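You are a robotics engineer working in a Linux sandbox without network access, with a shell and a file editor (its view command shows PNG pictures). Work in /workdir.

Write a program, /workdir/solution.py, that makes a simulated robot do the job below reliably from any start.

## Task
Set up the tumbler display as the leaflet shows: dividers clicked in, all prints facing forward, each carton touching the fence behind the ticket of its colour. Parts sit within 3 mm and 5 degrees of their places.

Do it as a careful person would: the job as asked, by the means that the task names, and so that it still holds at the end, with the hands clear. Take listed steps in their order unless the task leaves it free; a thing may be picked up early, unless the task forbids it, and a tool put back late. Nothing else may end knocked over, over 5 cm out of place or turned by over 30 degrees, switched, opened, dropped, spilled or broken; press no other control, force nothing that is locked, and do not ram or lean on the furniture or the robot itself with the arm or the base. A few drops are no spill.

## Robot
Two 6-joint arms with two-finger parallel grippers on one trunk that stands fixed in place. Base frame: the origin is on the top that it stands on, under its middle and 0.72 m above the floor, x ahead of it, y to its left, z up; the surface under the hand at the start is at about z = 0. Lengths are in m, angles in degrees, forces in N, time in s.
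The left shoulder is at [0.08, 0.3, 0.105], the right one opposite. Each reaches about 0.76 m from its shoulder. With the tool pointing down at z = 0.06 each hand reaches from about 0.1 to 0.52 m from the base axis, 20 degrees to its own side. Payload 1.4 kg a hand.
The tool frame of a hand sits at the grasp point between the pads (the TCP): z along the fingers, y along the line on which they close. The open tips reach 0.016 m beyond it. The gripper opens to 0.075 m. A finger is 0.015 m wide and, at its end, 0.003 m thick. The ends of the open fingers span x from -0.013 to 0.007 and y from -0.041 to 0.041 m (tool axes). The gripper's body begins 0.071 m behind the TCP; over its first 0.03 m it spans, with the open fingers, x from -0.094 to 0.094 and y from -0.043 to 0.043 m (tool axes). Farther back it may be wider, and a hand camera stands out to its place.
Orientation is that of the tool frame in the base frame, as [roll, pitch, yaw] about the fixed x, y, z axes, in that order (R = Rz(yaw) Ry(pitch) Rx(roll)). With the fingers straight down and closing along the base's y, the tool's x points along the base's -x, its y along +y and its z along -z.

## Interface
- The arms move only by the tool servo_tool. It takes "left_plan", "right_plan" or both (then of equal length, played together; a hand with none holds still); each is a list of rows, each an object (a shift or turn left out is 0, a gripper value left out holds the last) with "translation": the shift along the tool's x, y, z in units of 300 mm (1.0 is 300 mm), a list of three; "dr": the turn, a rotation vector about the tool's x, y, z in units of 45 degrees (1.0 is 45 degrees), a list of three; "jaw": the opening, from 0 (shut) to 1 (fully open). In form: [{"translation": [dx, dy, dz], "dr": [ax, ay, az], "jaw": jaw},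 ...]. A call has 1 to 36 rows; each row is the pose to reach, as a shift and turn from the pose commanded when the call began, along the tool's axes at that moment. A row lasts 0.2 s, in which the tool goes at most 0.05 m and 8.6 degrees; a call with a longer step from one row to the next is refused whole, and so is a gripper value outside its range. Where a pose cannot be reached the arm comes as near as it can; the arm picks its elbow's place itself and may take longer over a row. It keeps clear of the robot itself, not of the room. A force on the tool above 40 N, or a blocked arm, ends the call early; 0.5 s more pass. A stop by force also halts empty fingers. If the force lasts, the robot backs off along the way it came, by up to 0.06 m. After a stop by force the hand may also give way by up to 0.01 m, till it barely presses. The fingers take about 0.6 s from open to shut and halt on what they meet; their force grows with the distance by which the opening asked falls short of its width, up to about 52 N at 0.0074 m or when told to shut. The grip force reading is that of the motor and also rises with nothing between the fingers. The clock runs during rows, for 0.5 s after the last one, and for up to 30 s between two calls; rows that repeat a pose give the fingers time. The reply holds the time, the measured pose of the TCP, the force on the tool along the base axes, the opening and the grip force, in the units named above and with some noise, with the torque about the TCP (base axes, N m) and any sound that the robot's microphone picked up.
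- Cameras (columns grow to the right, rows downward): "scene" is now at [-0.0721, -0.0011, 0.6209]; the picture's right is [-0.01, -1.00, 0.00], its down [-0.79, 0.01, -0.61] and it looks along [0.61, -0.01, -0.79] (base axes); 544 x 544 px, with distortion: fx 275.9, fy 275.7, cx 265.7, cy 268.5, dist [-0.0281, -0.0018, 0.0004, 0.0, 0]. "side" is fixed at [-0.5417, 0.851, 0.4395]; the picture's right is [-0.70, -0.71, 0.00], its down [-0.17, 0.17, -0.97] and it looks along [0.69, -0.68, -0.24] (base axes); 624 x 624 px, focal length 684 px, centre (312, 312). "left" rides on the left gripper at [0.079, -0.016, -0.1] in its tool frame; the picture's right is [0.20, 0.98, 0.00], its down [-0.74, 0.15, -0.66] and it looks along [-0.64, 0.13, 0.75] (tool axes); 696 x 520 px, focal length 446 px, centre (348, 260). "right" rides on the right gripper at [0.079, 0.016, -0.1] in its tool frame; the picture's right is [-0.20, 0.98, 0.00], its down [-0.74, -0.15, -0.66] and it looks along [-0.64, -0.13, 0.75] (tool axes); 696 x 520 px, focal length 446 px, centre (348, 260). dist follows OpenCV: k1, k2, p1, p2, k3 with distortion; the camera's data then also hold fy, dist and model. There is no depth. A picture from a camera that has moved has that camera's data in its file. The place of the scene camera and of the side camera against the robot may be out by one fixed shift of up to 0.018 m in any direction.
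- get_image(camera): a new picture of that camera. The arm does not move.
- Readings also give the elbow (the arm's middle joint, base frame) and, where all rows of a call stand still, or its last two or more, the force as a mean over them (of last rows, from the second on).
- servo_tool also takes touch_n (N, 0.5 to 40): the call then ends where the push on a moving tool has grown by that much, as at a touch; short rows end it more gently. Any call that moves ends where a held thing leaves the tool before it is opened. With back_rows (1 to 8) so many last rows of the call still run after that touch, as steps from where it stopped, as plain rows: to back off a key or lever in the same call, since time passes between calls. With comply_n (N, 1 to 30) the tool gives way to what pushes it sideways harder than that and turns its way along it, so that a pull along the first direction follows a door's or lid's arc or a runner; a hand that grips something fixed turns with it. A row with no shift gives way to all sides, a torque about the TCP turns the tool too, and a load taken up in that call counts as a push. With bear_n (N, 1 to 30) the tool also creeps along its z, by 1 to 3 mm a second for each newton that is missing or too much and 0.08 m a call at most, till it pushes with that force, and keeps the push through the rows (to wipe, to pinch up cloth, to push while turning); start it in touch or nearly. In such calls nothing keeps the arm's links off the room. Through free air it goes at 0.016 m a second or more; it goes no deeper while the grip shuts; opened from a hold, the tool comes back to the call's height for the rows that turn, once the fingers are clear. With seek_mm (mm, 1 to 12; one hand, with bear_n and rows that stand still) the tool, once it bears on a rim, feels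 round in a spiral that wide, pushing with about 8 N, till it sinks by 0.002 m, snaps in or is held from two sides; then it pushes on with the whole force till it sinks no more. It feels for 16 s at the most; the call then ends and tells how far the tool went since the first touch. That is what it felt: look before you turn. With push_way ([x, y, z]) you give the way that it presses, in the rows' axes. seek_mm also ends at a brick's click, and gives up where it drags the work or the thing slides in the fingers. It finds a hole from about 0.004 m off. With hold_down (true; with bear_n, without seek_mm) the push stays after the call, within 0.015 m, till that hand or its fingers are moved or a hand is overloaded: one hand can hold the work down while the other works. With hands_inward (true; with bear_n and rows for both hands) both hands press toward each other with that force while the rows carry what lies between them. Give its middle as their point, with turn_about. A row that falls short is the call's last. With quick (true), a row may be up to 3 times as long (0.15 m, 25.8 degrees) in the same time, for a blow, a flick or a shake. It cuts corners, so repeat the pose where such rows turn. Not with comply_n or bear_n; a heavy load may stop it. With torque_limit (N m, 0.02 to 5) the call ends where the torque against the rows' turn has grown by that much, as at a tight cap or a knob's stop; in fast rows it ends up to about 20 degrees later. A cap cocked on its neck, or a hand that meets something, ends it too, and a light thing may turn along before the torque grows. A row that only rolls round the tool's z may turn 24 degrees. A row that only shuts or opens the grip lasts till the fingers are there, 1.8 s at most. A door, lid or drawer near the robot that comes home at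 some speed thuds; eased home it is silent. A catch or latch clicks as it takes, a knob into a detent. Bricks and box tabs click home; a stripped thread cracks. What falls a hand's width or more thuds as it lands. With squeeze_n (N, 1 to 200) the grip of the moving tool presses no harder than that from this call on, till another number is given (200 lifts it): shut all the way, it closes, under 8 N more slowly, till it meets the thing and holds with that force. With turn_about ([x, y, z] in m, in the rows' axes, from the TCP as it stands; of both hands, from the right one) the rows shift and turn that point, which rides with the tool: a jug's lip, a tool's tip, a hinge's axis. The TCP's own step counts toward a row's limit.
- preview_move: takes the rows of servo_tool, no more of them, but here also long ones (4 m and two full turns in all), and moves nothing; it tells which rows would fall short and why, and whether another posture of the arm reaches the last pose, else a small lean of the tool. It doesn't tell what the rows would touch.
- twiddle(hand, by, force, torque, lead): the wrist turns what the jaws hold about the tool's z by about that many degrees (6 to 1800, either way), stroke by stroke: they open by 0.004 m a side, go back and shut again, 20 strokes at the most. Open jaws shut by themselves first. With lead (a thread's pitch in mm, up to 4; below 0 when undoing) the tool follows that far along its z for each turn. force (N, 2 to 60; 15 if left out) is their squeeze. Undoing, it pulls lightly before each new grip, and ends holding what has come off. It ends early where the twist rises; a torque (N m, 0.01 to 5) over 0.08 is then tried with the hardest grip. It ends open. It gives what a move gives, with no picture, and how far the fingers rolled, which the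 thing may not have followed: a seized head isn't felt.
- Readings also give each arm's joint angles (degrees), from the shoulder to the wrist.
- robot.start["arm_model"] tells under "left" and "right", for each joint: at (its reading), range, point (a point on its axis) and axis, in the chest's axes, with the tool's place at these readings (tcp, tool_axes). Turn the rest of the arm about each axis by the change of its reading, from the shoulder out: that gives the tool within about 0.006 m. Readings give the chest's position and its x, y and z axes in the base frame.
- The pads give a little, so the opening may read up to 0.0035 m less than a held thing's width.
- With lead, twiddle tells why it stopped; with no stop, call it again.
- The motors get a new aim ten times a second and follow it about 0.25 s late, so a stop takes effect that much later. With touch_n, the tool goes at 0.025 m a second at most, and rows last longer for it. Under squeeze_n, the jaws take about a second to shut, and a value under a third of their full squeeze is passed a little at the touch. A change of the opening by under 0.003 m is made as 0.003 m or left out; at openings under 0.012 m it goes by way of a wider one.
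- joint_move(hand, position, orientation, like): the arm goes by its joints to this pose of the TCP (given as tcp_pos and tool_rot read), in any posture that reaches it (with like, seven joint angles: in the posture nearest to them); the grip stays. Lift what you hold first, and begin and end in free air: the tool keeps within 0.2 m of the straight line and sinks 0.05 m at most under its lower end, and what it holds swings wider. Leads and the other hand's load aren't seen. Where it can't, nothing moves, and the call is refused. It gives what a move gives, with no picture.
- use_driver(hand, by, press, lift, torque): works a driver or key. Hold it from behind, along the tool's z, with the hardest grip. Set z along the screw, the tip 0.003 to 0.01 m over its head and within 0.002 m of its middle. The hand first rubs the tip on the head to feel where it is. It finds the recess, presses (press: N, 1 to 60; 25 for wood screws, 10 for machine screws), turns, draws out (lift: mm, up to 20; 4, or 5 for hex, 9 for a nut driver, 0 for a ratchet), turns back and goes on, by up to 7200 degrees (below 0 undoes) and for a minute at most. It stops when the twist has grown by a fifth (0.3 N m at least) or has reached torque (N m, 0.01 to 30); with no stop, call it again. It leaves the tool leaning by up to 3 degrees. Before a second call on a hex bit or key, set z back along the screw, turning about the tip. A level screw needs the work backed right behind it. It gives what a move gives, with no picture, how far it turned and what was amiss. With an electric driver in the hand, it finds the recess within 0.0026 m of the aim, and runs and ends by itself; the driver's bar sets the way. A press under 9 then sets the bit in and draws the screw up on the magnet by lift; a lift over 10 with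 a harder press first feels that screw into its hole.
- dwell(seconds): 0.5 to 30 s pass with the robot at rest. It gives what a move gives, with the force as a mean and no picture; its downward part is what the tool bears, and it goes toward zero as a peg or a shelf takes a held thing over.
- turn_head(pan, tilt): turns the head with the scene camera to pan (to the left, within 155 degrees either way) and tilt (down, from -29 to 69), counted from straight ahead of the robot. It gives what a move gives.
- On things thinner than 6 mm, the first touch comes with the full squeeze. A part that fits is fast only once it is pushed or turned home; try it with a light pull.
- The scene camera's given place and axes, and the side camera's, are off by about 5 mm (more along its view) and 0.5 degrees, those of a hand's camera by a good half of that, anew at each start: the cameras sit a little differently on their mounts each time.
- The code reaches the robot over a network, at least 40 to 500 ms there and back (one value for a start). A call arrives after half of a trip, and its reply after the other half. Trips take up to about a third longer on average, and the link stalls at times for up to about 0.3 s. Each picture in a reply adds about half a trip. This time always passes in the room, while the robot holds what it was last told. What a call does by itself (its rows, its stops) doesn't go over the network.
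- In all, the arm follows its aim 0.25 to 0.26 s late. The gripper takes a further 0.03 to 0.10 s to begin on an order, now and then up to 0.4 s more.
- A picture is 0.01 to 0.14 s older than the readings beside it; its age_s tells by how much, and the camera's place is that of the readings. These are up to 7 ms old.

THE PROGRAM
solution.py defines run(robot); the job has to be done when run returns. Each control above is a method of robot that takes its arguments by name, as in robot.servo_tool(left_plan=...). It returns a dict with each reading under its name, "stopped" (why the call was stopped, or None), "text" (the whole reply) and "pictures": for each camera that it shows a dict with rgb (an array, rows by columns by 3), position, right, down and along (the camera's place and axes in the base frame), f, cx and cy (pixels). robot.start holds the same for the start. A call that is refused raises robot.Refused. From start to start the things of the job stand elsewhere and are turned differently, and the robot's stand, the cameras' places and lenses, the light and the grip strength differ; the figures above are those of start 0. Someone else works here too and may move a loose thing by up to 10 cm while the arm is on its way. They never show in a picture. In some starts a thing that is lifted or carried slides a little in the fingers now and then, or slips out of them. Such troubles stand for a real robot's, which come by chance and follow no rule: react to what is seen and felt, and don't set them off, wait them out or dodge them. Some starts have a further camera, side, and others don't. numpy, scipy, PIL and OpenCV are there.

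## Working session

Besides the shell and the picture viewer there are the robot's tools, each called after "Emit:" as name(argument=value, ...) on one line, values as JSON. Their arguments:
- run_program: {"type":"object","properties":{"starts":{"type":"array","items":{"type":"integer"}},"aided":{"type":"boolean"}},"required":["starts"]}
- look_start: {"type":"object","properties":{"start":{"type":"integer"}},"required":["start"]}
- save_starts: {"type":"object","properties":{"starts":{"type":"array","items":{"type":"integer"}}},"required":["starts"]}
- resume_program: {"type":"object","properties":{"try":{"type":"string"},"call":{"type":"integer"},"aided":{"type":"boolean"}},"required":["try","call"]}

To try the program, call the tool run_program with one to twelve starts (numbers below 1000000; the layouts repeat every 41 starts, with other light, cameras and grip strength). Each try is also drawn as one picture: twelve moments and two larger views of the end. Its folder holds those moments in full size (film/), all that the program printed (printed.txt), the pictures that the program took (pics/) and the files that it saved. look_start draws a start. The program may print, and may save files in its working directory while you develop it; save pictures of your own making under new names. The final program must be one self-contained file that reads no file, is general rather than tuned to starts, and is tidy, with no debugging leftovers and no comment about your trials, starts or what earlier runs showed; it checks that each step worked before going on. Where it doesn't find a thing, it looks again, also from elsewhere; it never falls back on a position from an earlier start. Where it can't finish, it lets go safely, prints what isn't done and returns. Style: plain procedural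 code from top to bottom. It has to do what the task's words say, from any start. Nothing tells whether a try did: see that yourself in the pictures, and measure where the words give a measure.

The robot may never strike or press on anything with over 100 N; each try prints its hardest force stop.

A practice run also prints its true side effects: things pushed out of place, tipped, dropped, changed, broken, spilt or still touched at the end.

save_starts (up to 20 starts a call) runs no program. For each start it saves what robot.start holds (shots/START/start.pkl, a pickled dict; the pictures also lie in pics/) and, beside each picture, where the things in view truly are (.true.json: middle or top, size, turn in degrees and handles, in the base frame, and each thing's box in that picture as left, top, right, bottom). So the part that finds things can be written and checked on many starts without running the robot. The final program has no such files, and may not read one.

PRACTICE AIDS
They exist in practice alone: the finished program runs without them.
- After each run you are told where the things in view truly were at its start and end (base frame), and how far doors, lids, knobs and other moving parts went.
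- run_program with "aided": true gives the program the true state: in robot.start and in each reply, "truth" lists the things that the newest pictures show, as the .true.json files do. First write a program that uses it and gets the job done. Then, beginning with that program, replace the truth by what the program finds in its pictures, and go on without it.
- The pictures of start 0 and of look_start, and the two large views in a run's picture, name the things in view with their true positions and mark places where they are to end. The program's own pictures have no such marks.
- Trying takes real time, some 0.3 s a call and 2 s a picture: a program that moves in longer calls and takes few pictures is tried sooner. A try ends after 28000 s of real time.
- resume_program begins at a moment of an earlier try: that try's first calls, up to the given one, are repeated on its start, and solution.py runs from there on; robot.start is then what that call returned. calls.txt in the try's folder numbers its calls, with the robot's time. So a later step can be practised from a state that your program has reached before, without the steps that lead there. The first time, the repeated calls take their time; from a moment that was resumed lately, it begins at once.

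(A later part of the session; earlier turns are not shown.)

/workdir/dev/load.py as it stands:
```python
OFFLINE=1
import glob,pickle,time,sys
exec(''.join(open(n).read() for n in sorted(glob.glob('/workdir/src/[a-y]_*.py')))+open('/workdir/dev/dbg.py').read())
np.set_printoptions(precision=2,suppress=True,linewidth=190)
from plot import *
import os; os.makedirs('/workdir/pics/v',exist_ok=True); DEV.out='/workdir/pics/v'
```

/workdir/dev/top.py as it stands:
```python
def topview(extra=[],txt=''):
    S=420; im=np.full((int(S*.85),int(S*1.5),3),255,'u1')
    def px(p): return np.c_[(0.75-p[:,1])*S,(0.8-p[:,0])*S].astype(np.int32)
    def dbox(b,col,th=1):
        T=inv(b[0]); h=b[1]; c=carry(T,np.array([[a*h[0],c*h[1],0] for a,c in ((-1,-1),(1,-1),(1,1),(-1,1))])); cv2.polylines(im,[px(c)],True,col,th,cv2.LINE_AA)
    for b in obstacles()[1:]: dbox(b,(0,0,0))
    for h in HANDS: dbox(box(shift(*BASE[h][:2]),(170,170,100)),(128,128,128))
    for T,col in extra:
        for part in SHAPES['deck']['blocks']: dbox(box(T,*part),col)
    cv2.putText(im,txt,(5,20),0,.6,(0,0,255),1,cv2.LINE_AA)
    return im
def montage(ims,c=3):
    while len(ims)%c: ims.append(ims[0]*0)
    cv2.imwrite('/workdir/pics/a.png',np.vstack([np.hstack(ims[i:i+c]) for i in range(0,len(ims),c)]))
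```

```bash
cd /workdir; cat src/f_search.py src/l_survey.py
```

```text
# ---------------------------------------------------------------- finding things anywhere on the table

# Ranges of hue (degrees) and of saturation.
PAINTS = {'green': (100, 165, 0.3, 1), 'red': (345, 16, 0.45, 1), 'slate': (185, 275, 0.03, 0.33),
          'yellow': (39, 64, 0.48, 1), 'pink': (310, 358, 0.2, 0.7), 'blue': (192, 225, 0.33, 1),
          'wood': (18, 38, 0.42, 0.85), 'table': (15, 55, 0.17, 0.5), 'white': (0, 359.9, 0, 0.2)}


def spots(xs, ys, zs):
    return np.array(np.meshgrid(xs, ys, zs)).reshape(3, -1).T * MM


def marks_of(name):
    """Points on a thing with the paints that they may show. The first set is the most telling."""
    if 'carton' in name:
        return [([name.split()[0]], spots((-22, 0, 22), (-22, 0, 22), [125.2])),
                ([name.split()[0]], np.vstack([spots((-28.2, 28.2), (-22, 22), (10, 40, 70, 100)),
                                               spots((-22, 22), (-28.2, 28.2), (10, 40, 70, 100))]))]
    return {'deck': [(['red'], spots(range(-115, 116, 23), (-82, -68), [18.2])),
                     (['slate'], spots((-115, -66, 0, 66, 115), (-40, -10, 20, 50), [18.2]))],
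            'header rack': [(['green'], spots(range(-96, 97, 32), [-2.2], (50, 85, 120, 150, 188))),
                            (['wood'], spots(range(-105, 106, 35), (-58.2, -22), [21.2]))],
            'divider rack': [(['wood'], np.vstack([spots((-50.2, 50.2), range(-70, 71, 20), [10]),
                                                   spots((-30, 0, 30), (-70, -40, 0, 40, 70), [15.7])])),
                             (['white'], spots((-42, 0, 42), (-60, -20, 20, 60), [62.2])),
                             (['table'], np.vstack([spots((-75, 75), (-60, 0, 60), [1]), spots((-30, 30), (-105, 105), [1])]))],
            'ticket rack': [(list(LANES), spots(np.add.outer((-62, 0, 62), (-19, 0, 19)).ravel(), [-1.7], (20, 39))),
                            (['wood'], spots(range(-90, 91, 20), [-13.2], (4, 12)))],
            'leaflet stand': [(['white'], carry(LEAFLET_LEAN, spots(range(-200, 201, 50), [-2], range(15, 300, 46)))),
                              (['table'], np.vstack([spots(range(-200, 201, 40), [-20], [1]), spots((-230, 230), (0, 20), [1])]))]}[name]


def painted(view, paints):
    """Where the picture shows one of these paints."""
    hue, saturation, value = cv2.split(cv2.cvtColor(view['rgb'] / 255, cv2.COLOR_RGB2HSV))
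    out = np.zeros(hue.shape, bool)
    for paint in paints:
        first, last, least, most = PAINTS[paint]
        out |= (((hue - first) % 360 <= (last - first) % 360) & (saturation >= least) & (saturation <= most)
                & (value > np.median(value) * (0.6 if paint == 'white' else 0.2)))
    return out


def edge_match(view, uv, normals, reach):
    """From 1 for points on an edge of their direction in the picture to 0 for those a reach away."""
    ways = np.rint(np.arctan2(normals[..., 1], normals[..., 0]) * WAYS / np.pi).astype(int) % WAYS
    far = pixel(view['far'].transpose(1, 2, 0), uv)
    return np.maximum(0, 1 - np.take_along_axis(far, ways[..., None], -1)[..., 0] / reach)


def guesses(view, model, marks, near, within):
    """Poses on the table, not far from a point, at which the marks fall on their paints and the model on edges."""
    camera, masks = pose_of(view['camera']), [painted(view, paints) for paints, _ in marks]
    pixels = np.argwhere(masks[0] & (view['free'] > 1))[:, ::-1]
    pixels = pixels[RANDOM.integers(len(pixels), size=100000)] if len(pixels) else pixels
    rays = np.c_[pixels, np.ones(len(pixels))] @ inv(view['K']).T @ camera[:3, :3].T
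    yaw, points = RANDOM.uniform(-np.pi, np.pi, len(rays)), marks[0][1][RANDOM.integers(len(marks[0][1]), size=len(rays))]
    lengths = (points[:, 2] - camera[2, 3]) / np.minimum(rays[:, 2], -0.01)
    tries = np.c_[(camera[:3, 3] + rays * lengths[:, None] - carry(turn(2, yaw), points[:, None])[:, 0])[:, :2], yaw]
    tries = tries[norm(tries[:, :2] - near, axis=1) < within][:20000]
    some = RANDOM.permutation(np.flatnonzero(model['points'][:, 2] > 0.003))[:60]
    ends = np.array([model['points'][some], model['points'][some] + model['ways'][some] * 2 * MM], np.float32)
    for reach in (12, 8, 5) if len(tries) else ():
        if reach < 12:
            tries = np.vstack([tries, np.repeat(tries, 60, 0) + RANDOM.normal(size=(60 * len(tries), 3)) * reach * (MM, MM, DEG)])
        poses = (inv(camera) @ place(*tries.T)).astype(np.float32)
        uv, ahead = (project(view, carry(poses, points)) for points in ends)
        score = 0.1 + edge_match(view, uv, (ahead - uv)[..., ::-1] * (1, -1), reach).mean(1)
        for mask, (_, points) in zip(masks, marks):
            points = carry(poses, points.astype(np.float32))
            uv = project(view, points)
            score *= (0.05 + np.where(points[..., 2] < pixel(view['free'], uv), pixel(mask, uv), 0.3).mean(1)) ** 0.7
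        rest, tries = tries[np.argsort(-score)[:3000]], []
        while len(rest) and len(tries) < 60:
            tries.append(rest[0])
            rest = rest[np.hypot(norm(rest[:, :2] - rest[0, :2], axis=1) / 0.015, wrap(rest[:, 2] - rest[0, 2]) / 0.3) > 1]
        tries = np.array(tries)
    return place(*tries.T)


def search(view, name, near=(0.3, 0), within=0.75):
    """Looks for a thing that stands on the table within a distance of a point. Gives its pose, or None."""
    camera, marks, kind = pose_of(view['camera']), marks_of(name), 'carton' if 'carton' in name else name
    riders = riders_of(name)
    solids = [(SHAPES[kind], np.eye(4))] + [(THINGS[part]['shape'], THINGS[part]['at']) for part in riders]
    if name not in THINGS:
        solids += [(SHAPES[part.split()[0]], at) for part, at in RACKS.get(name, {}).items()]
    model, own = joined(solids), [box(at, *part) for solid, at in solids for part in solid['blocks']]
    others = boxes_of([thing for thing in THINGS if thing != name and thing not in riders])
    masks, found = [painted(view, paints) for paints, _ in marks], []

    def rating(T, share=None):
        boxes, seen_as = own + [(to_box @ T, half) for to_box, half in others], inv(camera) @ T
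        if share is None:
            k, uv, normals = in_sight(view, model, seen_as, boxes)
            share = edge_match(view, uv, normals, 6).sum() / (len(k) + 10)
        for mask, (_, points) in zip(masks, marks):
            at = carry(seen_as, points)
            uv = project(view, at)
            seen = (at[:, 2] < pixel(view['free'], uv)) & ~hidden(points, inv(seen_as)[:3, 3], boxes)
            share *= ((pixel(mask, uv[seen]).sum() + 0.3) / (seen.sum() + 1.5)) ** (1 / len(marks))
        return share

    poses = [T for T in guesses(view, model, marks, near, within) if gap(carry(T, model['points'][::9]), 0, others) > -0.015]
    for T in sorted(poses, key=rating, reverse=True)[:6]:
        spread = np.diag([8 * MM, 8 * MM, 3 * MM, 1 * DEG, 1 * DEG, 7 * DEG])
        z, _, share, seen = fit(view, model, inv(camera) @ T, spread, own + [(to_box @ T, half) for to_box, half in others])
        T = T @ nudge(spread @ z)
        found.append((rating(T, share * seen / (seen + 10)), place(*T[:2, 3], yaw_of(T))))
    found.sort(key=lambda pair: -pair[0])
    DEV.found = found  #D
    return found[0][1] if found and found[0][0] > 0.35 else None


def visible(view, points):
    """Which of these points (base frame) the camera sees."""
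    camera = pose_of(view['camera'])
    at = carry(inv(camera), points)
    return (at[:, 2] > 0.02) & (at[:, 2] < pixel(view['free'], project(view, at))) & ~hidden(points, camera[:3, 3], boxes_of(THINGS))


def shown(view, points):
    """The pixels of those of these points that the camera sees."""
    return project(view, carry(inv(pose_of(view['camera'])), points[visible(view, points)]))


def read_print(view, name):
    """Adds what a view shows of a carton or a ticket to the votes for which of its four sides is the front.
    A carton has a pale oval in front and a bar code at the back; a ticket has a dark price in front, and a colour."""
    thing = THINGS[name]
    for side in range(0, 4, 1 if thing['kind'] == 'carton' else 2):
        face = pose_of(name) @ turn(2, side * 90 * DEG) @ shift(y=-(SIZE[thing['kind']][1] / 2 + 0.2) * MM)
        eye = (inv(face) @ pose_of(view['camera']))[:3, 3]
        if -eye[1] < 0.25 * norm(eye):
            continue
        if thing['kind'] == 'ticket':
            uv = shown(view, carry(face, spots(range(-18, 19, 2), [0], range(17, 34, 2))))
            if len(uv) > 100:
                thing['paints'] += [pixel(painted(view, [paint]), uv).mean() for paint in LANES]
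                dark, light = np.percentile(pixel(view['rgb'], uv).sum(1), (8, 75))
                thing['votes'][side] += (0.8 - dark / light) * (np.ptp(uv, axis=0).min() > 14)
            continue
        tints = [np.log(pixel(view['rgb'], shown(view, carry(face, spots(xs, [0], zs)))) + 8) for xs, zs in
                 (((-20, -14, 14, 20), (96, 101, 118)), ((-18, 18), (45, 52, 59, 66)), ((-15, -5, 5, 15), (13, 17)))]
        plain, oval, bars = (tint - tint.mean(1, keepdims=True) for tint in tints)
        for front, patch in ((side, oval), ((side + 2) % 4, bars)):
            if len(plain) > 2 and len(patch) > 2:
                paint = np.median(plain, 0)
                thing['votes'][front] += (np.clip(1 - patch @ paint / (paint @ paint), 0, 0.8).mean() - 0.3) * len(patch) / 8


def face_front(name):
    """Turns a carton's or a ticket's frame to its front, as the votes stand. Tells whether they are clear."""
    thing = THINGS[name]
    front = thing['votes'].argmax()
    if front:
        displace(name, (0, 0, 0, 0, 0, front * 90 * DEG), ON_TABLE if thing['kind'] == 'carton' else IN_SLOT)
        thing['votes'] = np.roll(thing['votes'], -front)
    return thing['votes'][0] > thing['votes'][1:].max() + 0.3

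# ---------------------------------------------------------------- looking round

CARTONS = [colour + ' carton' for colour in LANES]
# What stands on the table, with its height.
STANDING = {'header rack': 0.2, 'leaflet stand': 0.27, 'deck': 0.04, 'divider rack': 0.07,
            **dict.fromkeys(CARTONS, 0.13), 'ticket rack': 0.05}


def begin(robot):
    """Sets up what is known of the robot itself."""
    WORLD['robot'] = robot
    for hand in HANDS:
        ARMS[hand] = dict(bias=np.zeros(6), slot=new_slot(), lead=np.zeros(6), heard='', away=None,
                          K=make_view(robot.start['pictures'][hand])['K'])
        WORLD['errors'][ARMS[hand]['slot'], ARMS[hand]['slot']] = np.diag(JOINT_ERRORS ** 2)
        set_thing(hand + ' camera', hand, camera_mount(hand), (3, 3, 3, 0.3, 0.3, 0.3))
        set_thing(hand + ' fingers', hand, np.eye(4), [0] * 6, shape=finger_shape(hand, OPENING))
    set_thing('mast', None, np.eye(4), (9, 9, 9, 0, 0, 0))
    set_thing('head', 'mast', make_view(robot.start['pictures']['scene'])['T'], [0] * 6)
    set_thing('scene camera', 'head', np.eye(4), (3, 3, 5, 0.5, 0.5, 0.5))
    read(robot.start)
    for arm in ARMS.values():
        arm['aim'] = arm['seen'] = arm['q']


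def way_up(hand):
    """A way to the parking place that needs no knowledge of the room: the fingertips rise straight up first."""
    start = pose_of(hand)
    heights, tilts = np.meshgrid(np.linspace(0, 0.24 - start[2, 3], 30), np.arange(60) * DEG, indexing='ij')
    q = ik(hand, shift(z=heights) @ start @ turn(1, -tilts))
    way = q[np.arange(30), (np.minimum(slack(q), 3) - tilts).argmax(1)]
    way = np.vstack([true_angles(hand), way[slack(way) > 0]])
    return np.vstack([way, np.linspace(way[-1], PARKED[hand], 60)[1:]])


def calibrate(hand):
    """Finds where a hand's camera sits from how it sees the fingers."""
    view = take_view(hand)
    locate({**view, 'free': view['bare']}, hand + ' fingers')


def missing():
    return [name for name in STANDING if name not in THINGS or THINGS[name].get('lost') and THINGS[name]['on'] is None]


def find(view, name):
    """Looks for a thing anywhere on the table, or round where it was; a rack comes with its parts."""
    known, kind = name in THINGS, 'carton' if name in CARTONS else name
    T = search(view, name, pose_of(name)[:2, 3], 0.25) if known else search(view, name)
    DEV.say('  find', name, g([x[0] for x in DEV.found[:3]], 2), T is not None and f(T))  #D
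    if T is None:
        return
    set_thing(name, None, T, (50, 50, 0.1, 0.02, 0.02, 10), kind=kind, shape=SHAPES[kind])
    if name in CARTONS:
        THINGS[name].update(colour=name.split()[0], votes=np.zeros(4))
    for part, at in {} if known else RACKS.get(name, {}).items():
        set_thing(part, name, at, IN_SLOT, kind=part.split()[0], shape=SHAPES[part.split()[0]])
        if 'ticket' in part:
            THINGS[part].update(votes=np.zeros(4), paints=np.zeros(3))
    THINGS[name]['lost'] = not locate(view, name, False)
    for part in [name] + riders_of(name):
        if 'votes' in THINGS[part]:
            read_print(view, part)


def nearer_first(point):
    return sorted(HANDS, key=lambda hand: norm(point[:2] - BASE[hand][:2]))


def survey():
    """Finds what is missing: with the head, which turns if need be, and where that can't see, with a free hand."""
    robot, (pan, tilt) = WORLD['robot'], WORLD['robot'].start['head pan, tilt']
    for swing in (0, 30, -30):
        if missing():
            if swing:
                robot.turn_head(pan=pan + swing, tilt=tilt)
            view = take_view('scene')
            for name in missing():
                find(view, name)
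            if swing:
                robot.turn_head(pan=pan, tilt=tilt)
    table, view = spots(range(75, 600, 25), range(-650, 651, 25), [20]), None
    table = table[np.min([norm(table - BASE[hand], axis=1) for hand in HANDS], 0) < 0.55]
    table = table[gap(table[:, None], 0, obstacles(*missing())[1:]) > 0]
    need = np.where(gap(table[:, None], 0, boxes_of(set(missing()) & set(THINGS))) < 0.1, 8.0, 1.0)
    for _ in range(12):
        if set(missing()) <= {'leaflet stand'}:
            break
        need[visible(view or take_view('scene'), table)] *= 0.25
        around = norm(table[:, None] - table, axis=2) < 0.08
        k = (around @ need).argmax()
        need[around[k]] *= 0.4
        set_thing('spot', None, shift(*table[k, :2]), [0] * 6, shape=SHAPES['spot'])
        WORLD['unknown'] = [box(shift(0.65), (1000, 2000, max(STANDING[name] for name in missing()) / MM))]
        for hand in nearer_first(table[k]):
            if not riders_of(hand) and watch(hand, 'spot'):
                view = take_view(hand)
                for name in sorted(set(STANDING) & set(THINGS), key=lambda name: name in missing()):
                    if THINGS[name]['on'] is None and locate(view, name):
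                        THINGS[name]['lost'] = False
                for name in missing():
                    find(view, name)
                park(hand)
                break
        WORLD['unknown'] = []
    if 'leaflet stand' in THINGS:
        THINGS['leaflet stand']['lost'] = False
    for name in set(missing()) - {'leaflet stand'}:
        raise Trouble(f'the {name} is nowhere to be seen')


def inspect(name, hands, faces=False):
    """Takes a close look at a thing with the first of these hands that can. Tells whether it was seen."""
    for hand in hands:
        if not riders_of(hand):
            park(other(hand))
            if watch(hand, name, faces=faces):
                base = THINGS[name]['on']
                parts = [part for part in riders_of(base or name) if 'votes' in THINGS[part] and part != name]
                return name in look([hand], *[base] * bool(base), name, *parts)
    return False


def get_to_know():
    """Looks closely at all things of the job, for their exact places, their colours and their fronts."""
    survey()
    for hand in HANDS:
        inspect('deck', [hand])
    for name in ('divider rack', 'header rack', 'ticket rack'):
        hands = nearer_first(pose_of(name)[:3, 3])
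        if not inspect(name, hands, name == 'ticket rack'):
            inspect(name, hands[::-1])
    tickets = list(RACKS['ticket rack'])
    for name in tickets * 2:
        if not face_front(name) or THINGS[name]['paints'].max() < 0.5:
            inspect(name, nearer_first(pose_of(name)[:3, 3]), True)
    for name, colour in zip(tickets, linear_sum_assignment([-THINGS[name]['paints'] for name in tickets])[1]):
        THINGS[name]['colour'] = list(LANES)[colour]
        DEV.say('  ticket', name, THINGS[name]['colour'], g(THINGS[name]['paints']), g(THINGS[name]['votes'], 2))  #D
```

```bash
cd /workdir; ls runs | tail -5; cat dev/dbg.py | head -150; grep -v '^    \|^$\|TRUE\|offset\|  drag' runs/025_start44/out.txt | tail -n +45 | cut -c1-200 | head -90
```

```text
024_start53
024_start54
024_start55
025_start44
025_start56
import os,pickle,time
class DEV:
    n=0; last=None; im=None; log=[]; out='.'; quiet=False; truth=None
    def draw(im,view,model,T,boxes,col,scale=1):
        k,uv,n=in_sight(view,model,T,boxes)
        for u in uv: cv2.circle(im,tuple((((u+.5)*scale-.5)*16).astype(int)),12,col,-1,cv2.LINE_AA,4)
    def image(view,scale=1):
        im=np.clip(view['rgb'][...,::-1],0,255).astype('u1').copy()
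        return cv2.resize(im,None,fx=scale,fy=scale,interpolation=cv2.INTER_CUBIC)
    def located(view,name,m,T0,T1,boxes,share,seen,z,found):
        if view['rgb'] is not DEV.last: DEV.last=view['rgb']; DEV.n+=1; DEV.im=DEV.image(view); DEV.row=0
        if not found: DEV.draw(DEV.im,view,m,T0,boxes,(255,0,255))
        DEV.draw(DEV.im,view,m,T1,boxes,(0,255,0) if found else (0,0,255)); DEV.row+=1
        cv2.putText(DEV.im,f'{DEV.n} {name} {share:.2f} {seen} z{norm(z):.1f}',(4,len(DEV.im)-16*DEV.row+10),0,.5,(0,255,255),1,cv2.LINE_AA)
        cv2.imwrite(f'{DEV.out}/v{DEV.n:03d}.jpg',DEV.im)
        v=twist(inv(T0)@T1)
        if not DEV.quiet: print(f'    v{DEV.n} {view["camera"][:5]} {name} {"ok" if found else "MISS"} {share:.2f}/{seen} z={norm(z):.1f}',f(v))
def f(v):
    v=np.asarray(v)
    if v.shape==(4,4): v=twist(v)
    return '['+' '.join('%.1f'%x for x in v[:3]/MM)+(' | '+' '.join('%.1f'%x for x in v[3:]/DEG) if len(v)>3 else '')+']'
def g(v,k=1): return '['+' '.join('%.*f'%(k,x) for x in np.ravel(v))+']'
def _sent(hand,part,opening,options,reply):
    DEV.log.append(('move',hand,np.vstack([ARMS[hand]['aim'],part]),ARMS[hand]['q'],opening,options,{k:v for k,v in reply.items() if k!='truth'}))
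    if reply.get('truth'): DEV.truth=reply['truth']
DEV.sent=_sent
DEV.say=lambda *a:print(*a,flush=True)
def _true(x):
    return place(*x['centre'][:2],x['yaw']*DEG+(np.pi/2 if 'divider' in x['name'] else 0),x['centre'][2])
def _check(name):
    tr=WORLD['robot'].truth if hasattr(WORLD['robot'],'truth') else None
    if not tr: return
    D=[x for x in tr if 'deck' in x['name']]; k=THINGS[name]['kind']; c=pose_of(name)@shift(z=SIZE[k][2]/2e3)
    X=[x for x in tr if k in x['name']]
    if not D or not X: return
    x=min(X,key=lambda x:norm(x['centre']-c[:3,3])); D=place(*D[0]['centre'][:2],D[0]['yaw']*DEG)
    print('  TRUE',name,'in deck',f((inv(D)@_true(x))[:3,3]),'believed',f((inv(pose_of('deck'))@c)[:3,3]),'tilt',x['tilt'],'yaw',round(np.degrees(yaw_of(inv(D)@_true(x)))),x['foot_top_z'])
DEV.check=_check
def _end():
    tr=WORLD['robot'].get_image(camera='scene').get('truth') or []
    D=[place(*x['centre'][:2],x['yaw']*DEG) for x in tr if 'deck' in x['name']]
    for x in tr if D else []: print('END',x['name'],f((inv(D[0])@_true(x))[:3,3]),'tilt',x['tilt'],'yaw',round(np.degrees(yaw_of(inv(D[0])@_true(x)))))
DEV.end=_end
class Spy:
    def __init__(s,r): s.r=r; s.truth=r.start.get('truth'); s.start=r.start; s.Refused=r.Refused
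    def __getattr__(s,k):
        def call(**kw):
            r=getattr(s.r,k)(**kw)
            DEV.pics+=k=='get_image'
            if k=='get_image' and r.get('truth'): s.truth=r['truth']
            return r
        return call
def setup_truth(robot):
    begin(robot if isinstance(robot,Spy) else Spy(robot))
    add_truth(robot.start['truth'])
def add_truth(tr):
    O={}
    for x in tr: O.setdefault(x['name'],[]).append(place(*x['centre'][:2],x['yaw']*DEG))
    def add(n,k,on,T,s):
        if n not in THINGS: set_thing(n,on,T,s,kind=k,shape=SHAPES[k])
    F=(4,4,.1,.02,.02,1)
    if 'display deck' in O: add('deck','deck',None,O['display deck'][0],F)
    if 'header board' in O:
        H=O['header board'][0]; add('header rack','header rack',None,H,F); add('header','header','header rack',shift(z=.005),IN_SLOT); add('fence','fence','header rack',shift(0,-.046,.005),IN_SLOT)
        add('divider rack','divider rack',None,H@place(.03,-.174,np.pi/2),F)
        for i in range(4): add(f'divider {i+1}','divider','divider rack',shift(0,.04*i-.06,.006),IN_SLOT)
        add('ticket rack','ticket rack',None,H@shift(.58,-.214),F)
        for c,x in (('blue',-.062),('yellow',0),('pink',.062)): add(f'ticket {round(x/.062)+2}','ticket','ticket rack',shift(x,0,.005),IN_SLOT); THINGS[f'ticket {round(x/.062)+2}']['colour']=c
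    for i,T in enumerate(O.get('little tumbler carton',[])): add(list(LANES)[i]+' carton','carton',None,T,F); THINGS[list(LANES)[i]+' carton'].update(colour=list(LANES)[i],votes=np.array([1.,0,0,0]))
    if 'leaflet' in O and 'leaflet' not in THINGS: set_thing('leaflet',None,O['leaflet'][0]@shift(0,-.094)@LEAFLET_LEAN,(4,4,4,1,1,1),kind='leaflet',shape=SHAPES['leaflet'])
def run(robot):
    import traceback,sys
    old=sys.stdout; sys.stdout=open('out.txt','w',buffering=1)
    try: run2(Spy(robot)); DEV.end()
    except Exception: traceback.print_exc(file=sys.stdout); print('CRASH'); old.write(traceback.format_exc()[-200:])
    finally: pickle.dump(DEV.log,open('log.pkl','wb')); sys.stdout=old
DEV.pics=0; DEV.ring=[]; DEV.troubles=0
def snapshot():
    import copy
    return copy.deepcopy(({n:{k:v for k,v in t.items() if k!='shape'} for n,t in THINGS.items()},{h:dict(a,heard='') for h,a in ARMS.items()},WORLD['errors'],DEV.pics,DEV.n))
def restore(s):
    import copy
    T,A,WORLD['errors'],DEV.pics,DEV.n=copy.deepcopy(s); THINGS.clear(); THINGS.update(T); ARMS.update(A)
    for n,t in THINGS.items(): t['shape']=SHAPES.get(t['kind'] or n) if 'fingers' not in n else finger_shape(n.split()[0],.075)
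_take_view=take_view
def take_view(eye):
    DEV.ring=DEV.ring[-11:]+[(eye,snapshot())]
    return _take_view(eye)
def _trouble(self,*a):
    Exception.__init__(self,*a)
    if 'OFFLINE' in globals(): return
    import traceback
    DEV.troubles+=1; print('RAISE',DEV.troubles,*a,'@',' '.join(x.name for x in traceback.extract_stack()[-7:-1]),'call',len(DEV.log)+DEV.pics)
    if DEV.troubles<12: pickle.dump(DEV.ring+[('now',snapshot())],open(f'trouble{DEV.troubles}.pkl','wb'))
Trouble.__init__=_trouble
PLAN divider 2 -33 0.9081632653061225 left [0.0 0.0 35.0 | -173.9 0.0 46.6]
  gripped 0.0029 [0.9 -0.7 0.5 | -0.2 0.1 0.2]
  ways [-0.6 -0.7 18.5 18.1] 1 -1
  press 12 [1.7 1.3 -2.0 | 0.2 -0.3 -0.1] [-2.5  2.3 11.2] ['heard: snap']
DONE divider 2 [-0.1 -0.2 -0.2 | 0.4 -0.1 -0.3]
  deck ease [0.99 0.19 0.19 0.19 0.19 0.19 0.06 0.06 0.06] 0.6329362384336467
PLAN divider 3 33 0.9081632653061225 left [0.0 0.0 35.0 | -173.9 0.0 46.6]
  gripped 0.0029 [0.5 0.1 1.1 | -0.3 0.0 0.3]
  ways [-1.3 -1.4 17.6 13.3] 1 -1
  press 12 [1.1 1.2 -1.0 | -0.2 -0.3 -0.1] [-1.7  1.2 11. ] []
  press 18 [2.1 3.5 -3.2 | 0.3 -0.6 -0.1] [ 1.3 -1.2 19.2] ['heard: snap']
DONE divider 3 [-0.6 -0.3 -0.2 | 0.4 -0.2 -0.2]
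  deck ease [0.23 0.23 0.23 0.23 0.23 0.01 0.01 0.01] 0.43467992141305234
   candidate [247.3 -138.0 0.0 | 0.0 0.0 -43.5] [1.00 0.84 -0.07 2.00]
   candidate [287.3 -118.0 0.0 | 0.0 0.0 -13.5] [1.00 1.00 -0.08 2.00]
DRAG right header [0.0 0.0 160.0 | -170.4 0.0 57.9] 9 of 17 [247.3 -98.0 0.0 | -0.0 -0.0 176.5] [287.3 -118.0 0.0 | 0.0 0.0 -13.5]
  gripped 0.0032 [0.5 -0.1 2.2 | 0.1 0.0 -0.0]
DRAG right header [-37.5 0.0 160.0 | -176.5 0.0 35.1] 5 of 12 [295.8 -147.9 0.1 | 0.0 -0.0 -137.6] [287.3 -118.0 0.0 | 0.0 0.0 -13.5]
  gripped 0.0032 [-1.9 0.0 0.3 | 0.2 -0.1 -0.1]
  stopped: None ['right hand out of reach, approached as far as the arm can: row 8 (row 8: joint 4 at its end (1 is at the shoulder); short by 0.009 m and 1.0 degrees)']
DRAG left header [0.0 0.0 160.0 | 0.0 135.0 0.0] 8 of 8 [280.7 -144.5 0.1 | 0.0 -0.0 -77.4] [287.3 -118.0 0.0 | 0.0 0.0 -13.5]
  gripped 0.0032 [0.8 -1.3 0.1 | -0.1 0.3 -0.0]
  deck ease [0.99 0.51 0.51 0.51 0.51 0.51 0.51 0.51] 1.0
PLAN divider 4 99 0.7843334280274956 right [0.0 0.0 35.0 | -173.9 0.0 46.6]
  gripped 0.0029 [1.9 -0.2 -0.0 | -0.1 0.1 -0.2]
  ways [-2.6 -2.6 18.0 18.1] 1 -1
  press 12 [-0.4 -0.8 -2.0 | -0.1 -0.1 -0.1] [ 2.9  0.6 12.2] ['heard: snap']
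DONE divider 4 [-0.5 0.3 -0.3 | -0.1 0.2 -0.0]
  deck ease [0.51 0.51 0.51 0.51 0.51 0.51 0.51] 1.0
PLAN fence 0 0.6053871404099248 left [0.0 0.0 31.7 | 0.0 157.5 0.0]
  gripped 0.002 [-1.4 -1.0 -2.4 | -0.1 -0.1 -0.0]
  ways [-8.2 16.4 -8.2 14.4] 1 1
  press 5 [-0.8 0.1 -1.0 | -0.0 0.0 0.0] [-0.3  1.3  4.6] []
DONE fence [0.7 0.1 -0.1 | -4.4 -0.1 -0.0]
  deck ease [1.00 0.91 0.81 0.81 0.81 0.81] 1.0
TURN yellow carton right [434.0 -422.4 0.0 | 0.0 0.0 39.7]
  gripped 0.0554 [1.6 0.4 4.0 | -0.1 0.5 0.1]
  set [-0.2 -0.9 -0.3 | 0.0 0.1 -0.2] [1.6 0.4 4.8]
TURN yellow carton right [392.0 -451.0 0.0 | 0.0 0.0 -81.4]
  gripped 0.0554 [1.0 0.8 3.9 | -0.2 -0.0 0.1]
  set [-0.8 0.1 -1.5 | -0.1 0.3 0.3] [1.9 0.1 5.3]
PLAN yellow carton -66 0.9081632653061225 right [0.0 0.0 104.0 | -110.4 110.4 29.6]
  gripped 0.0554 [2.0 0.3 1.3 | -0.2 0.2 0.2]
DONE yellow carton [-0.1 0.3 0.1 | 0.2 -0.2 -0.6]
  deck ease [0.91 0.81 0.81 0.81 0.81] 1.0
TURN pink carton right [402.5 -438.3 0.0 | 0.0 0.0 37.2]
  gripped 0.0551 [1.4 -0.8 2.8 | -0.1 0.3 -0.2]
  set [1.0 1.1 0.3 | -0.1 -0.2 0.0] [ 3.3 -0.4  7.4]
PLAN pink carton 0 0.8072067452713898 right [0.0 0.0 103.3 | 0.0 142.5 0.0]
  gripped 0.0554 [1.8 0.7 2.3 | -0.4 0.3 0.4]
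RAISE 1 the pink carton does not sit right @ run persist do_step set_in shelve release call 643
Trouble: the pink carton does not sit right
  deck ease [0.91 0.80 0.80 0.80 0.80] 1.0
PLAN pink carton 0 0.7933673469387754 left [0.0 0.0 102.8 | 0.0 135.0 0.0]
RAISE 2 the pink carton is not where it was @ persist do_step fetch take close_on lose call 648
Trouble: the pink carton is not where it was
  deck ease [0.91 0.81 0.81 0.81 0.81] 1.0
PLAN pink carton 0 0.8043492438987452 right [0.0 0.0 103.3 | 0.0 142.5 0.0]
RAISE 3 the pink carton is not where it was @ persist do_step fetch take close_on lose call 658
Trouble: the pink carton is not where it was
  deck ease [0.91 0.80 0.80 0.80 0.80] 1.0
PLAN pink carton 0 0.7933673469387754 left [0.0 0.0 102.8 | 0.0 135.0 0.0]
RAISE 4 the pink carton is not where it was @ persist do_step fetch take close_on lose call 672
Trouble: the pink carton is not where it was
  deck ease [0.86 0.86 0.86 0.86 0.86] 1.0
PLAN pink carton 0 0.8263121104210391 right [0.0 0.0 104.0 | 0.0 150.0 0.0]
RAISE 5 the pink carton is not where it was @ persist do_step fetch take close_on lose call 681
Trouble: the pink carton is not where it was
  deck ease [0.71 0.71 0.71 0.71 0.71] 1.0
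PLAN pink carton 0 0.706689742892488 right [0.0 0.0 104.7 | 0.0 157.5 0.0]
RAISE 6 the pink carton is not where it was @ persist do_step fetch take close_on lose call 692
Trouble: the pink carton is not where it was
RAISE 7 the pink carton is not where it was @ _run_module_as_main _run_code <module> run run persist call 692
Not done: the carton at 0 mm, the carton at 66 mm, the ticket at -66 mm, the ticket at 0 mm, the ticket at 66 mm
END display deck [0.0 -0.0 19.0] tilt 0 yaw 0
END front fence [0.9 -53.4 25.0] tilt 5 yaw 0
END header board [-0.9 74.0 102.0] tilt 2 yaw 0
END little tumbler carton [-65.5 -18.4 81.0] tilt 0 yaw -6
END yellow price ticket [-40.2 -342.9 24.0] tilt 0 yaw -76
END little tumbler carton [41.9 -23.6 92.0] tilt 90 yaw 49
END pink price ticket [-25.2 -403.1 24.0] tilt 0 yaw -76
END little tumbler carton [86.9 -228.8 63.0] tilt 0 yaw 37
END blue price ticket [-55.2 -282.8 24.0] tilt 0 yaw -76
END lane divider [-98.7 7.3 36.0] tilt 0 yaw 90
END lane divider [-32.7 7.3 36.0] tilt 0 yaw 90
END lane divider [33.0 8.2 36.0] tilt 0 yaw 90
END lane divider [99.0 8.2 36.0] tilt 0 yaw 90
```

```bash
cd /workdir; grep -n 'PLAN pink carton' runs/025_start44/out.txt | head -2; awk '/PLAN pink carton/{c++} c==1' runs/025_start44/out.txt | cut -c1-190 | head -60
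```

```text
779:PLAN pink carton 0 0.8072067452713898 right [0.0 0.0 103.3 | 0.0 142.5 0.0]
841:PLAN pink carton 0 0.7933673469387754 left [0.0 0.0 102.8 | 0.0 135.0 0.0]
PLAN pink carton 0 0.8072067452713898 right [0.0 0.0 103.3 | 0.0 142.5 0.0]
    travel right 1 gap [16 87 108 111 14] [14.3] [-37 8 92 68 -36 -70]
    v388 right pink carton ok 0.96/117 z=1.0 [1.9 -2.1 2.7 | -0.3 -0.4 -0.5]
    v389 right pink carton ok 0.93/117 z=0.9 [1.1 1.1 -0.5 | 0.1 -0.1 0.1]
  gripped 0.0554 [1.8 0.7 2.3 | -0.4 0.3 0.4]
    v390 right pink carton ok 0.97/71 z=1.5 [0.7 -1.2 0.5 | -0.5 -0.3 0.4]
    travel right 1 gap [24 76 76 43 7] [7.0] [50 -9 100 71 33 59]
    watch left ('pink carton', 'deck') 200 [6.37 6.42 6.52]
    travel left 0 gap [54 61 64 56 45] [23.7] [-115 -38 98 79 -25 -68]
    v391 left  deck ok 0.60/385 z=1.6 [9.8 8.6 3.9 | 0.5 -1.0 -0.1]
    v392 right deck MISS 0.00/0 z=0.0 [0.0 -0.0 0.0 | 0.0 0.0 -0.0]
    v393 left  pink carton ok 0.82/141 z=1.2 [2.7 -1.3 -4.4 | -0.2 0.2 -0.1]
    v394 right pink carton ok 0.96/67 z=0.8 [0.2 0.4 -0.0 | 0.2 -0.2 -0.0]
  offset [1.4 6.6 67.3 | -0.3 0.5 0.0] sd [2.0 1.1 1.2 | 0.4 0.4 0.5] [array([-0.4, -0.9, -2.2])]
  TRUE pink carton in deck [-2.7 -14.1 149.0] believed [1.9 -15.5 147.8] tilt 1 yaw 0 [0.086, 0.212]
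    v395 left  deck ok 0.59/386 z=0.3 [-0.0 -0.1 -0.2 | -0.0 0.1 -0.0]
    v396 right deck ok 0.83/19 z=1.5 [-2.3 -2.0 -1.8 | -0.4 0.5 0.1]
    v397 left  pink carton ok 0.87/99 z=2.0 [-2.0 -0.8 -1.9 | -0.1 0.5 0.3]
    v398 right pink carton ok 0.95/59 z=2.5 [1.5 0.4 1.1 | 0.1 -0.6 0.2]
  offset [-1.5 10.2 53.0 | 0.6 -0.6 0.6] sd [1.1 0.5 0.8 | 0.3 0.2 0.4] [array([2.8, 2.7, 1.5])]
  TRUE pink carton in deck [-5.1 -12.6 133.0] believed [-2.2 -12.9 133.5] tilt 1 yaw 1 [0.07, 0.196]
    v399 left  deck ok 0.61/386 z=0.8 [-0.0 -0.2 0.6 | -0.1 -0.1 0.0]
    v400 right deck MISS 0.00/0 z=0.0 [0.0 -0.0 0.0 | 0.0 0.0 0.0]
    v400 right pink carton~ ok 0.91/50 z=3.3 [14.4 1.1 22.2 | 0.9 -5.8 0.4]
    v401 left  pink carton MISS 0.61/18 z=3.2 [17.8 1.8 4.5 | 0.4 -0.4 -0.8]
  offset [45.4 13.0 49.7 | 1.9 -12.5 -0.8] sd [6.0 2.8 2.4 | 0.5 0.4 0.8] [array([ 3. , -0.9,  7.6])]
  TRUE pink carton in deck [12.4 -12.4 116.0] believed [31.8 -11.5 128.7] tilt 17 yaw 1 [0.048, 0.185]
    v402 left  deck ok 0.59/386 z=0.3 [0.0 -0.0 0.1 | -0.0 0.0 0.0]
    v403 right deck MISS 0.38/22 z=1.3 [-2.7 1.4 -1.5 | -0.1 0.3 0.3]
    v403 right pink carton~ ok 0.73/42 z=2.2 [-12.4 -0.4 5.1 | -0.8 -2.5 -0.1]
    v404 left  pink carton~ ok 0.91/50 z=3.4 [-38.6 -5.1 -5.9 | -0.9 7.3 0.9]
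  offset [-14.5 3.1 7.6 | -0.6 -2.1 -1.1] sd [5.7 3.0 2.9 | 0.8 1.6 1.0] [array([ 5.4, -0.3,  4.3])]
  TRUE pink carton in deck [-65.7 -21.5 81.0] believed [-16.8 -18.8 88.1] tilt 0 yaw -3 [0.018, 0.143]
    v405 left  deck ok 0.58/386 z=0.2 [-0.1 0.0 -0.0 | 0.0 0.0 -0.0]
    v406 right deck MISS 0.00/0 z=0.0 [0.0 0.0 0.0 | 0.0 0.0 0.0]
    v407 left  pink carton ok 0.76/67 z=1.2 [2.9 0.4 -1.7 | 0.0 -0.7 -0.5]
    v408 right pink carton MISS 0.00/0 z=0.0 [0.0 -0.0 0.0 | 0.0 0.0 0.0]
  offset [-1.6 -3.3 0.9 | -1.0 -0.1 0.4] sd [5.4 2.7 2.3 | 0.8 1.5 0.6] [array([-0.6, -0.6,  4.2])]
  TRUE pink carton in deck [31.8 -19.9 99.0] believed [-1.7 -24.7 81.4] tilt 57 yaw -1 [0.041, 0.156]
    v409 left  deck ok 0.60/386 z=0.2 [-0.0 0.0 -0.0 | 0.0 0.0 0.0]
    v410 right deck MISS 0.00/0 z=0.0 [-0.0 0.0 -0.0 | 0.0 0.0 0.0]
    v411 left  pink carton~ ok 0.70/58 z=0.8 [6.5 0.5 -2.5 | 0.2 -0.1 0.0]
    v412 right pink carton MISS 0.00/0 z=0.0 [-0.0 0.0 0.0 | 0.0 0.0 -0.0]
  offset [2.8 -4.6 -2.2 | -0.9 0.4 0.3] sd [6.6 3.1 2.8 | 1.0 2.1 0.7] [array([-1.9, -0.8,  2.9])]
  TRUE pink carton in deck [32.2 -21.8 98.0] believed [3.3 -26.2 78.3] tilt 59 yaw -2 [0.042, 0.155]
    v413 left  deck ok 0.58/386 z=0.3 [0.0 0.1 -0.0 | 0.0 0.0 0.0]
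    v414 right deck MISS 0.57/37 z=1.2 [-3.2 -3.9 -4.1 | -0.5 0.5 0.1]
    v414 right pink carton ok 0.66/66 z=2.3 [-1.1 -7.3 -4.0 | -0.7 0.1 -4.2]
    v415 left  pink carton ok 0.70/86 z=2.3 [-3.8 -1.1 -0.6 | -0.1 -0.1 0.2]
  offset [-4.2 -2.5 -0.5 | -0.1 -0.2 -3.8] sd [1.5 0.8 0.4 | 0.3 0.3 0.5] []
  TRUE pink carton in deck [41.9 -23.6 92.0] believed [-4.5 -24.9 80.0] tilt 90 yaw 49 [0.064, 0.12]
    travel left 1 gap [40 55 56 55 52] [37.8] [25 -30 72 48 0 0]
RAISE 1 the pink carton does not sit right @ run persist do_step set_in shelve release call 643
Trouble: the pink carton does not sit right
    travel right 0 gap [-4 81 123 119 52] [-3.5] [-25 -30 72 48 0 0]
    v416 scene deck ok 0.66/451 z=0.1 [-0.0 -0.0 -0.0 | 0.0 0.0 0.0]
    v416 scene leaflet stand ok 0.87/476 z=0.3 [-0.1 -0.1 0.0 | 0.0 -0.0 -0.0]
    v416 scene blue carton ok 0.89/231 z=0.1 [0.0 0.0 -0.0 | 0.0 -0.0 0.0]
    v417 scene deck ok 0.65/451 z=0.1 [-0.0 -0.0 -0.0 | 0.0 0.0 0.0]
    v417 scene leaflet stand ok 0.87/476 z=0.2 [-0.1 -0.0 0.0 | 0.0 -0.0 -0.0]
```

```bash
cd /workdir; grep -v '^    \|^$\|TRUE\|offset\|  drag' runs/025_start56/out.txt | cut -c1-330 | sed -n '8,60p'
```

```text
  find ticket rack [0.46 0.45 0.45] [218.4 -518.9 0.0 | -0.0 -0.0 -90.4]
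  ticket ticket 1 blue [0.0 0.0 1.6] [0.56 0.00 0.00 0.00]
  ticket ticket 2 yellow [1.8 0.0 0.0] [0.54 0.00 0.00 0.00]
  ticket ticket 3 pink [0.0 1.9 0.0] [0.48 0.00 0.00 0.00]
  deck ease [0.46 0.46 0.46 0.46 0.00 0.00 0.00 0.00 0.00 0.00 0.00 0.00] 0.424415783923225
   candidate [292.3 -257.7 0.0 | 0.0 0.0 -62.2] [1.00 0.98 -0.02 1.00]
DRAG right deck [0.0 72.0 38.0 | 0.0 180.0 0.0] 4 of 4 [292.3 -277.7 0.0 | -0.0 -0.0 -22.2] [292.3 -257.7 0.0 | 0.0 0.0 -62.2]
  gripped 0.0119 [0.1 -0.1 1.5 | 0.2 0.1 -0.1]
  deck ease [0.50 0.38 0.38 0.38 0.38 0.38 0.38 0.38 0.38 0.38 0.38 0.38] 0.9145005928034301
PLAN header 0 0.4737059935790957 left [-80.0 0.0 130.0 | 0.0 135.0 0.0]
  gripped 0.0032 [1.9 0.1 0.9 | 0.0 0.0 -0.3]
  ways [50.8 51.4 22.5 23.6] -1 -1
  press 5 [-1.6 -1.7 -1.8 | -0.2 0.1 -0.2] [ 1.2 -3.2  7.2] []
DONE header [0.5 -0.0 -0.4 | -1.0 0.1 0.1]
  deck ease [0.44 0.44 0.44 0.44 0.44 0.44 0.44 0.44 0.44 0.44 0.44] 0.9382248969586667
PLAN divider 1 -99 0.5606695190415754 right [24.0 -0.0 36.4 | -178.5 0.0 23.5]
  gripped 0.0029 [0.1 -0.3 -1.3 | -0.0 0.1 -0.2]
  ways [-0.7 -0.8 1.7 -5.0] 1 -1
  stopped: None ["right hand out of reach, approached as far as the arm can: row 22 (row 22: the arm would meet the robot's body; short by 0.004 m and 1.0 degrees)"]
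  stopped: None ["right hand out of reach, approached as far as the arm can: row 1 (row 1: the arm would meet the robot's body; short by 0.003 m and 1.0 degrees)"]
  stopped: None ["right hand out of reach, approached as far as the arm can: row 2 (row 2: the arm would meet the robot's body; short by 0.004 m and 2.0 degrees)"]
  press 12 [0.1 -0.5 11.0 | 7.6 9.2 0.8] [1.5 1.8 0.1] []
  stopped: None ["right hand out of reach, approached as far as the arm can: row 2 (row 2: the arm would meet the robot's body; short by 0.005 m and 2.0 degrees)"]
  press 18 [0.1 -0.5 11.0 | 7.6 9.2 0.8] [0.6 2.5 0.6] []
  stopped: None ["right hand out of reach, approached as far as the arm can: row 1 (row 1: the arm would meet the robot's body; short by 0.004 m and 1.0 degrees)"]
  press 24 [0.1 -0.5 11.0 | 7.6 9.2 0.8] [ 1.2  1.5 -0.1] []
  stopped: None ["right hand out of reach, approached as far as the arm can: row 1 (row 1: the arm would meet the robot's body; short by 0.004 m and 1.0 degrees)"]
  press 30 [0.1 -0.5 10.9 | 7.6 9.2 0.8] [2.9 1.6 0. ] []
  stopped: None ["right hand out of reach, approached as far as the arm can: row 2 (row 2: the arm would meet the robot's body; short by 0.006 m and 2.0 degrees)"]
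  press 35 [-0.0 -0.5 10.9 | 7.6 9.3 0.8] [ 1.4  1.7 -0.3] []
  stopped: None ["right hand out of reach, approached as far as the arm can: row 1 (row 1: the arm would meet the robot's body; short by 0.004 m and 1.0 degrees)"]
RAISE 1 the divider 1 does not go home @ run run persist do_step set_in insert call 114
Trouble: the divider 1 does not go home
  ways [6.5 6.1 -4.5 -11.8] -1 -1
  press 12 [-0.3 -2.4 -1.3 | -0.8 -0.6 0.1] [-1.1 -0.3 12.9] []
  stopped: None ["right hand out of reach, approached as far as the arm can: row 2 (row 2: the arm would meet the robot's body; short by 0.005 m and 1.0 degrees)"]
  press 18 [-0.3 -2.3 -1.3 | -0.8 -0.6 0.1] [-0.2 -1.5 11.5] []
  stopped: None ["right hand out of reach, approached as far as the arm can: row 1 (row 1: the arm would meet the robot's body; short by 0.003 m and 1.0 degrees)"]
  press 24 [-0.3 -2.3 -1.3 | -0.8 -0.6 0.1] [ 0.  -0.9 12.3] []
  stopped: None ["right hand out of reach, approached as far as the arm can: row 1 (row 1: the arm would meet the robot's body; short by 0.003 m and 1.0 degrees)"]
  press 30 [-0.3 -2.3 -1.3 | -0.8 -0.6 0.1] [-1.   0.4 12.1] []
  stopped: None ["right hand out of reach, approached as far as the arm can: row 2 (row 2: the arm would meet the robot's body; short by 0.006 m and 1.0 degrees)"]
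  press 35 [-0.3 -2.3 -1.3 | -0.8 -0.6 0.1] [-0.8 -0.2 12.4] []
  stopped: None ["right hand out of reach, approached as far as the arm can: row 1 (row 1: the arm would meet the robot's body; short by 0.006 m and 1.0 degrees)"]
RAISE 2 the divider 1 does not go home @ run run persist do_step set_in insert call 139
Trouble: the divider 1 does not go home
  ways [6.0 5.7 -3.9 -11.3] -1 -1
  press 12 [1.0 -1.1 1.0 | -1.6 -1.1 0.0] [-3.7  0.1 14.6] []
  press 18 [2.7 -1.5 -0.5 | -2.1 -1.4 0.1] [-3.2  2.  17.2] []
  stopped: None ["right hand out of reach, approached as far as the arm can: row 6 (row 6: the arm would meet the robot's body; short by 0.004 m and 1.0 degrees)"]
  press 24 [4.9 -3.1 -3.1 | -1.9 -1.9 0.4] [-3.8  2.3 18.2] ['heard: snap']
  stopped: None ["right hand out of reach, approached as far as the arm can: row 1 (row 1: the arm would meet the robot's body; short by 0.005 m and 1.0 degrees)"]
  stopped: None ["right hand out of reach, approached as far as the arm can: row 1 (row 1: the arm would meet the robot's body; short by 0.008 m and 1.0 degrees)"]
```

```bash
cd /workdir/dev; cat t2.py t3.py all3.sh mv.py; ls
```

```text
exec(open('load.py').read())
import json
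def alltruth(s):
    T={}
    for k in (s,s+41):
      for fn in glob.glob(f'../shots/{k}/pics/*.true.json'):
        for x in json.load(open(fn))['things']: T.setdefault((x['name'],tuple(x['centre'])),x)
    return list(T.values())
def fake(s):
    THINGS.clear(); WORLD['errors']=np.zeros((0,0))
    class R: start=pickle.load(open(f'../shots/{s}/start.pkl','rb')); Refused=Exception
    R.start['truth']=alltruth(s); setup_truth(R)
if __name__=='__main__':
  print({k:len(v[0]) for k,v in GRASPS.items()})
  for s in range(41):
    fake(s); out=[]; t=time.time()
    for kind,x in [('header',0)]+[('divider',x) for x in (-99,-33,33,99)]+[('fence',0)]:
        goals=[home(kind,x)@turn(2,a) for a in ((0,) if kind=='header' else (0,np.pi))]
        c=[(best_grasp(n,[pose_of('deck')@T for T in goals]),n) for n,t in THINGS.items() if t['kind']==kind and t['on']!='deck']
        (sc,h,G,k),n=max(c,key=lambda c:c[0][0]); out.append('%s%.1f'%(h[0],sc) if h else '--')
        set_thing(n,'deck',goals[0],IN_SLOT)
    if '--' not in out: print(s,f(pose_of('deck')),out)
exec(open('t2.py').read().split("if __name__")[0]); exec(open('top.py').read())
def say(*a):
    if a[0]=='PLAN': out.append('%s%.1f'%(a[4][0],a[3]))
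DEV.say=say
def drag_deck(way):
    h,handle,ch,n=deck_grasp(way)
    if not n: return []
    out.append('[%s%s %d/%d %s]'%(h[0],handle[0],n,len(way),g(twist(way[n-1])[[0,1,5]]/(MM,MM,DEG),0)[1:-1])); THINGS['deck']['at']=way[n-1]; return way[n:]
def move_carton(name,spot): THINGS[name]['at']=spot; out.append('t')
take=park=lambda *a:0
def insert(h,n,goal): set_thing(n,'deck',goal,IN_SLOT,done=True)
shelve=insert
for s in map(int,sys.argv[1:]) if sys.argv[1:] else range(41):
    fake(s); t=time.time(); DEV.log=[]; out=[]
    for h in HANDS: ARMS[h]['q']=PARKED[h]
    try:
      for i,(kind,x) in enumerate(STEPS): arrange(STEPS[i:]); set_part(kind,x)
    except Trouble as e: out.append('TROUBLE '+str(e))
    print(s,' '.join(out),'%.0fs'%(time.time()-t),flush=True)
(timeout 570 python3 t3.py $(seq 0 2 40) > /tmp/a.txt 2>&1 & timeout 570 python3 t3.py $(seq 1 2 40) > /tmp/b.txt 2>&1; wait); sort -n /tmp/a.txt /tmp/b.txt | sed 's/0\././g; s/ [lr]\.[6-9]//g; s/ [lr]1.0//g'
import sys,cv2,numpy as np
run=sys.argv[1]; ns=[int(a) for a in sys.argv[2:]]
ims=[cv2.imread(f'/workdir/runs/{run}/v{n:03d}.jpg') for n in ns]
ims=[cv2.copyMakeBorder(cv2.resize(i,None,fx=520/i.shape[0],fy=520/i.shape[0]),0,0,0,696-int(round(i.shape[1]*520/i.shape[0])),0) for i in ims if i is not None]
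c=1 if len(ims)==1 else 2 if len(ims)<=4 else 3
while len(ims)%c: ims.append(ims[0]*0)
im=np.vstack([np.hstack(ims[i:i+c]) for i in range(0,len(ims),c)])
if im.shape[1]>1600: im=cv2.resize(im,None,fx=1600/im.shape[1],fy=1600/im.shape[1],interpolation=cv2.INTER_AREA)
cv2.imwrite('/workdir/pics/a.png',im)
all3.sh
an1.py
an10.py
an11.py
an12.py
an13.py
an14.py
an15.py
an16.py
an2.py
an20.py
an21.py
an22.py
an3.py
an4.py
an5.py
an6.py
an7.py
an8.py
an9.py
build.py
chk.py
dbg.py
ed.py
ex1.py
ex2.py
ex3.py
ex4.py
ex5.py
ex6.py
ex7.py
ex8.py
ex9.py
explib.py
f1.py
f2.py
fits.pkl
g1.py
g2.py
g3.py
kin.py
kin0.py
lg.py
load.py
mont.py
mv.py
names.py
p1.py
p2.py
p3.py
p4.py
p5.py
plot.py
pr.sh
replay.py
rp.py
study.py
study2.py
t1.py
t2.py
t3.py
t4.py
t5.py
t6.py
t7.py
t8.py
t9.py
top.py
views0.pkl
```

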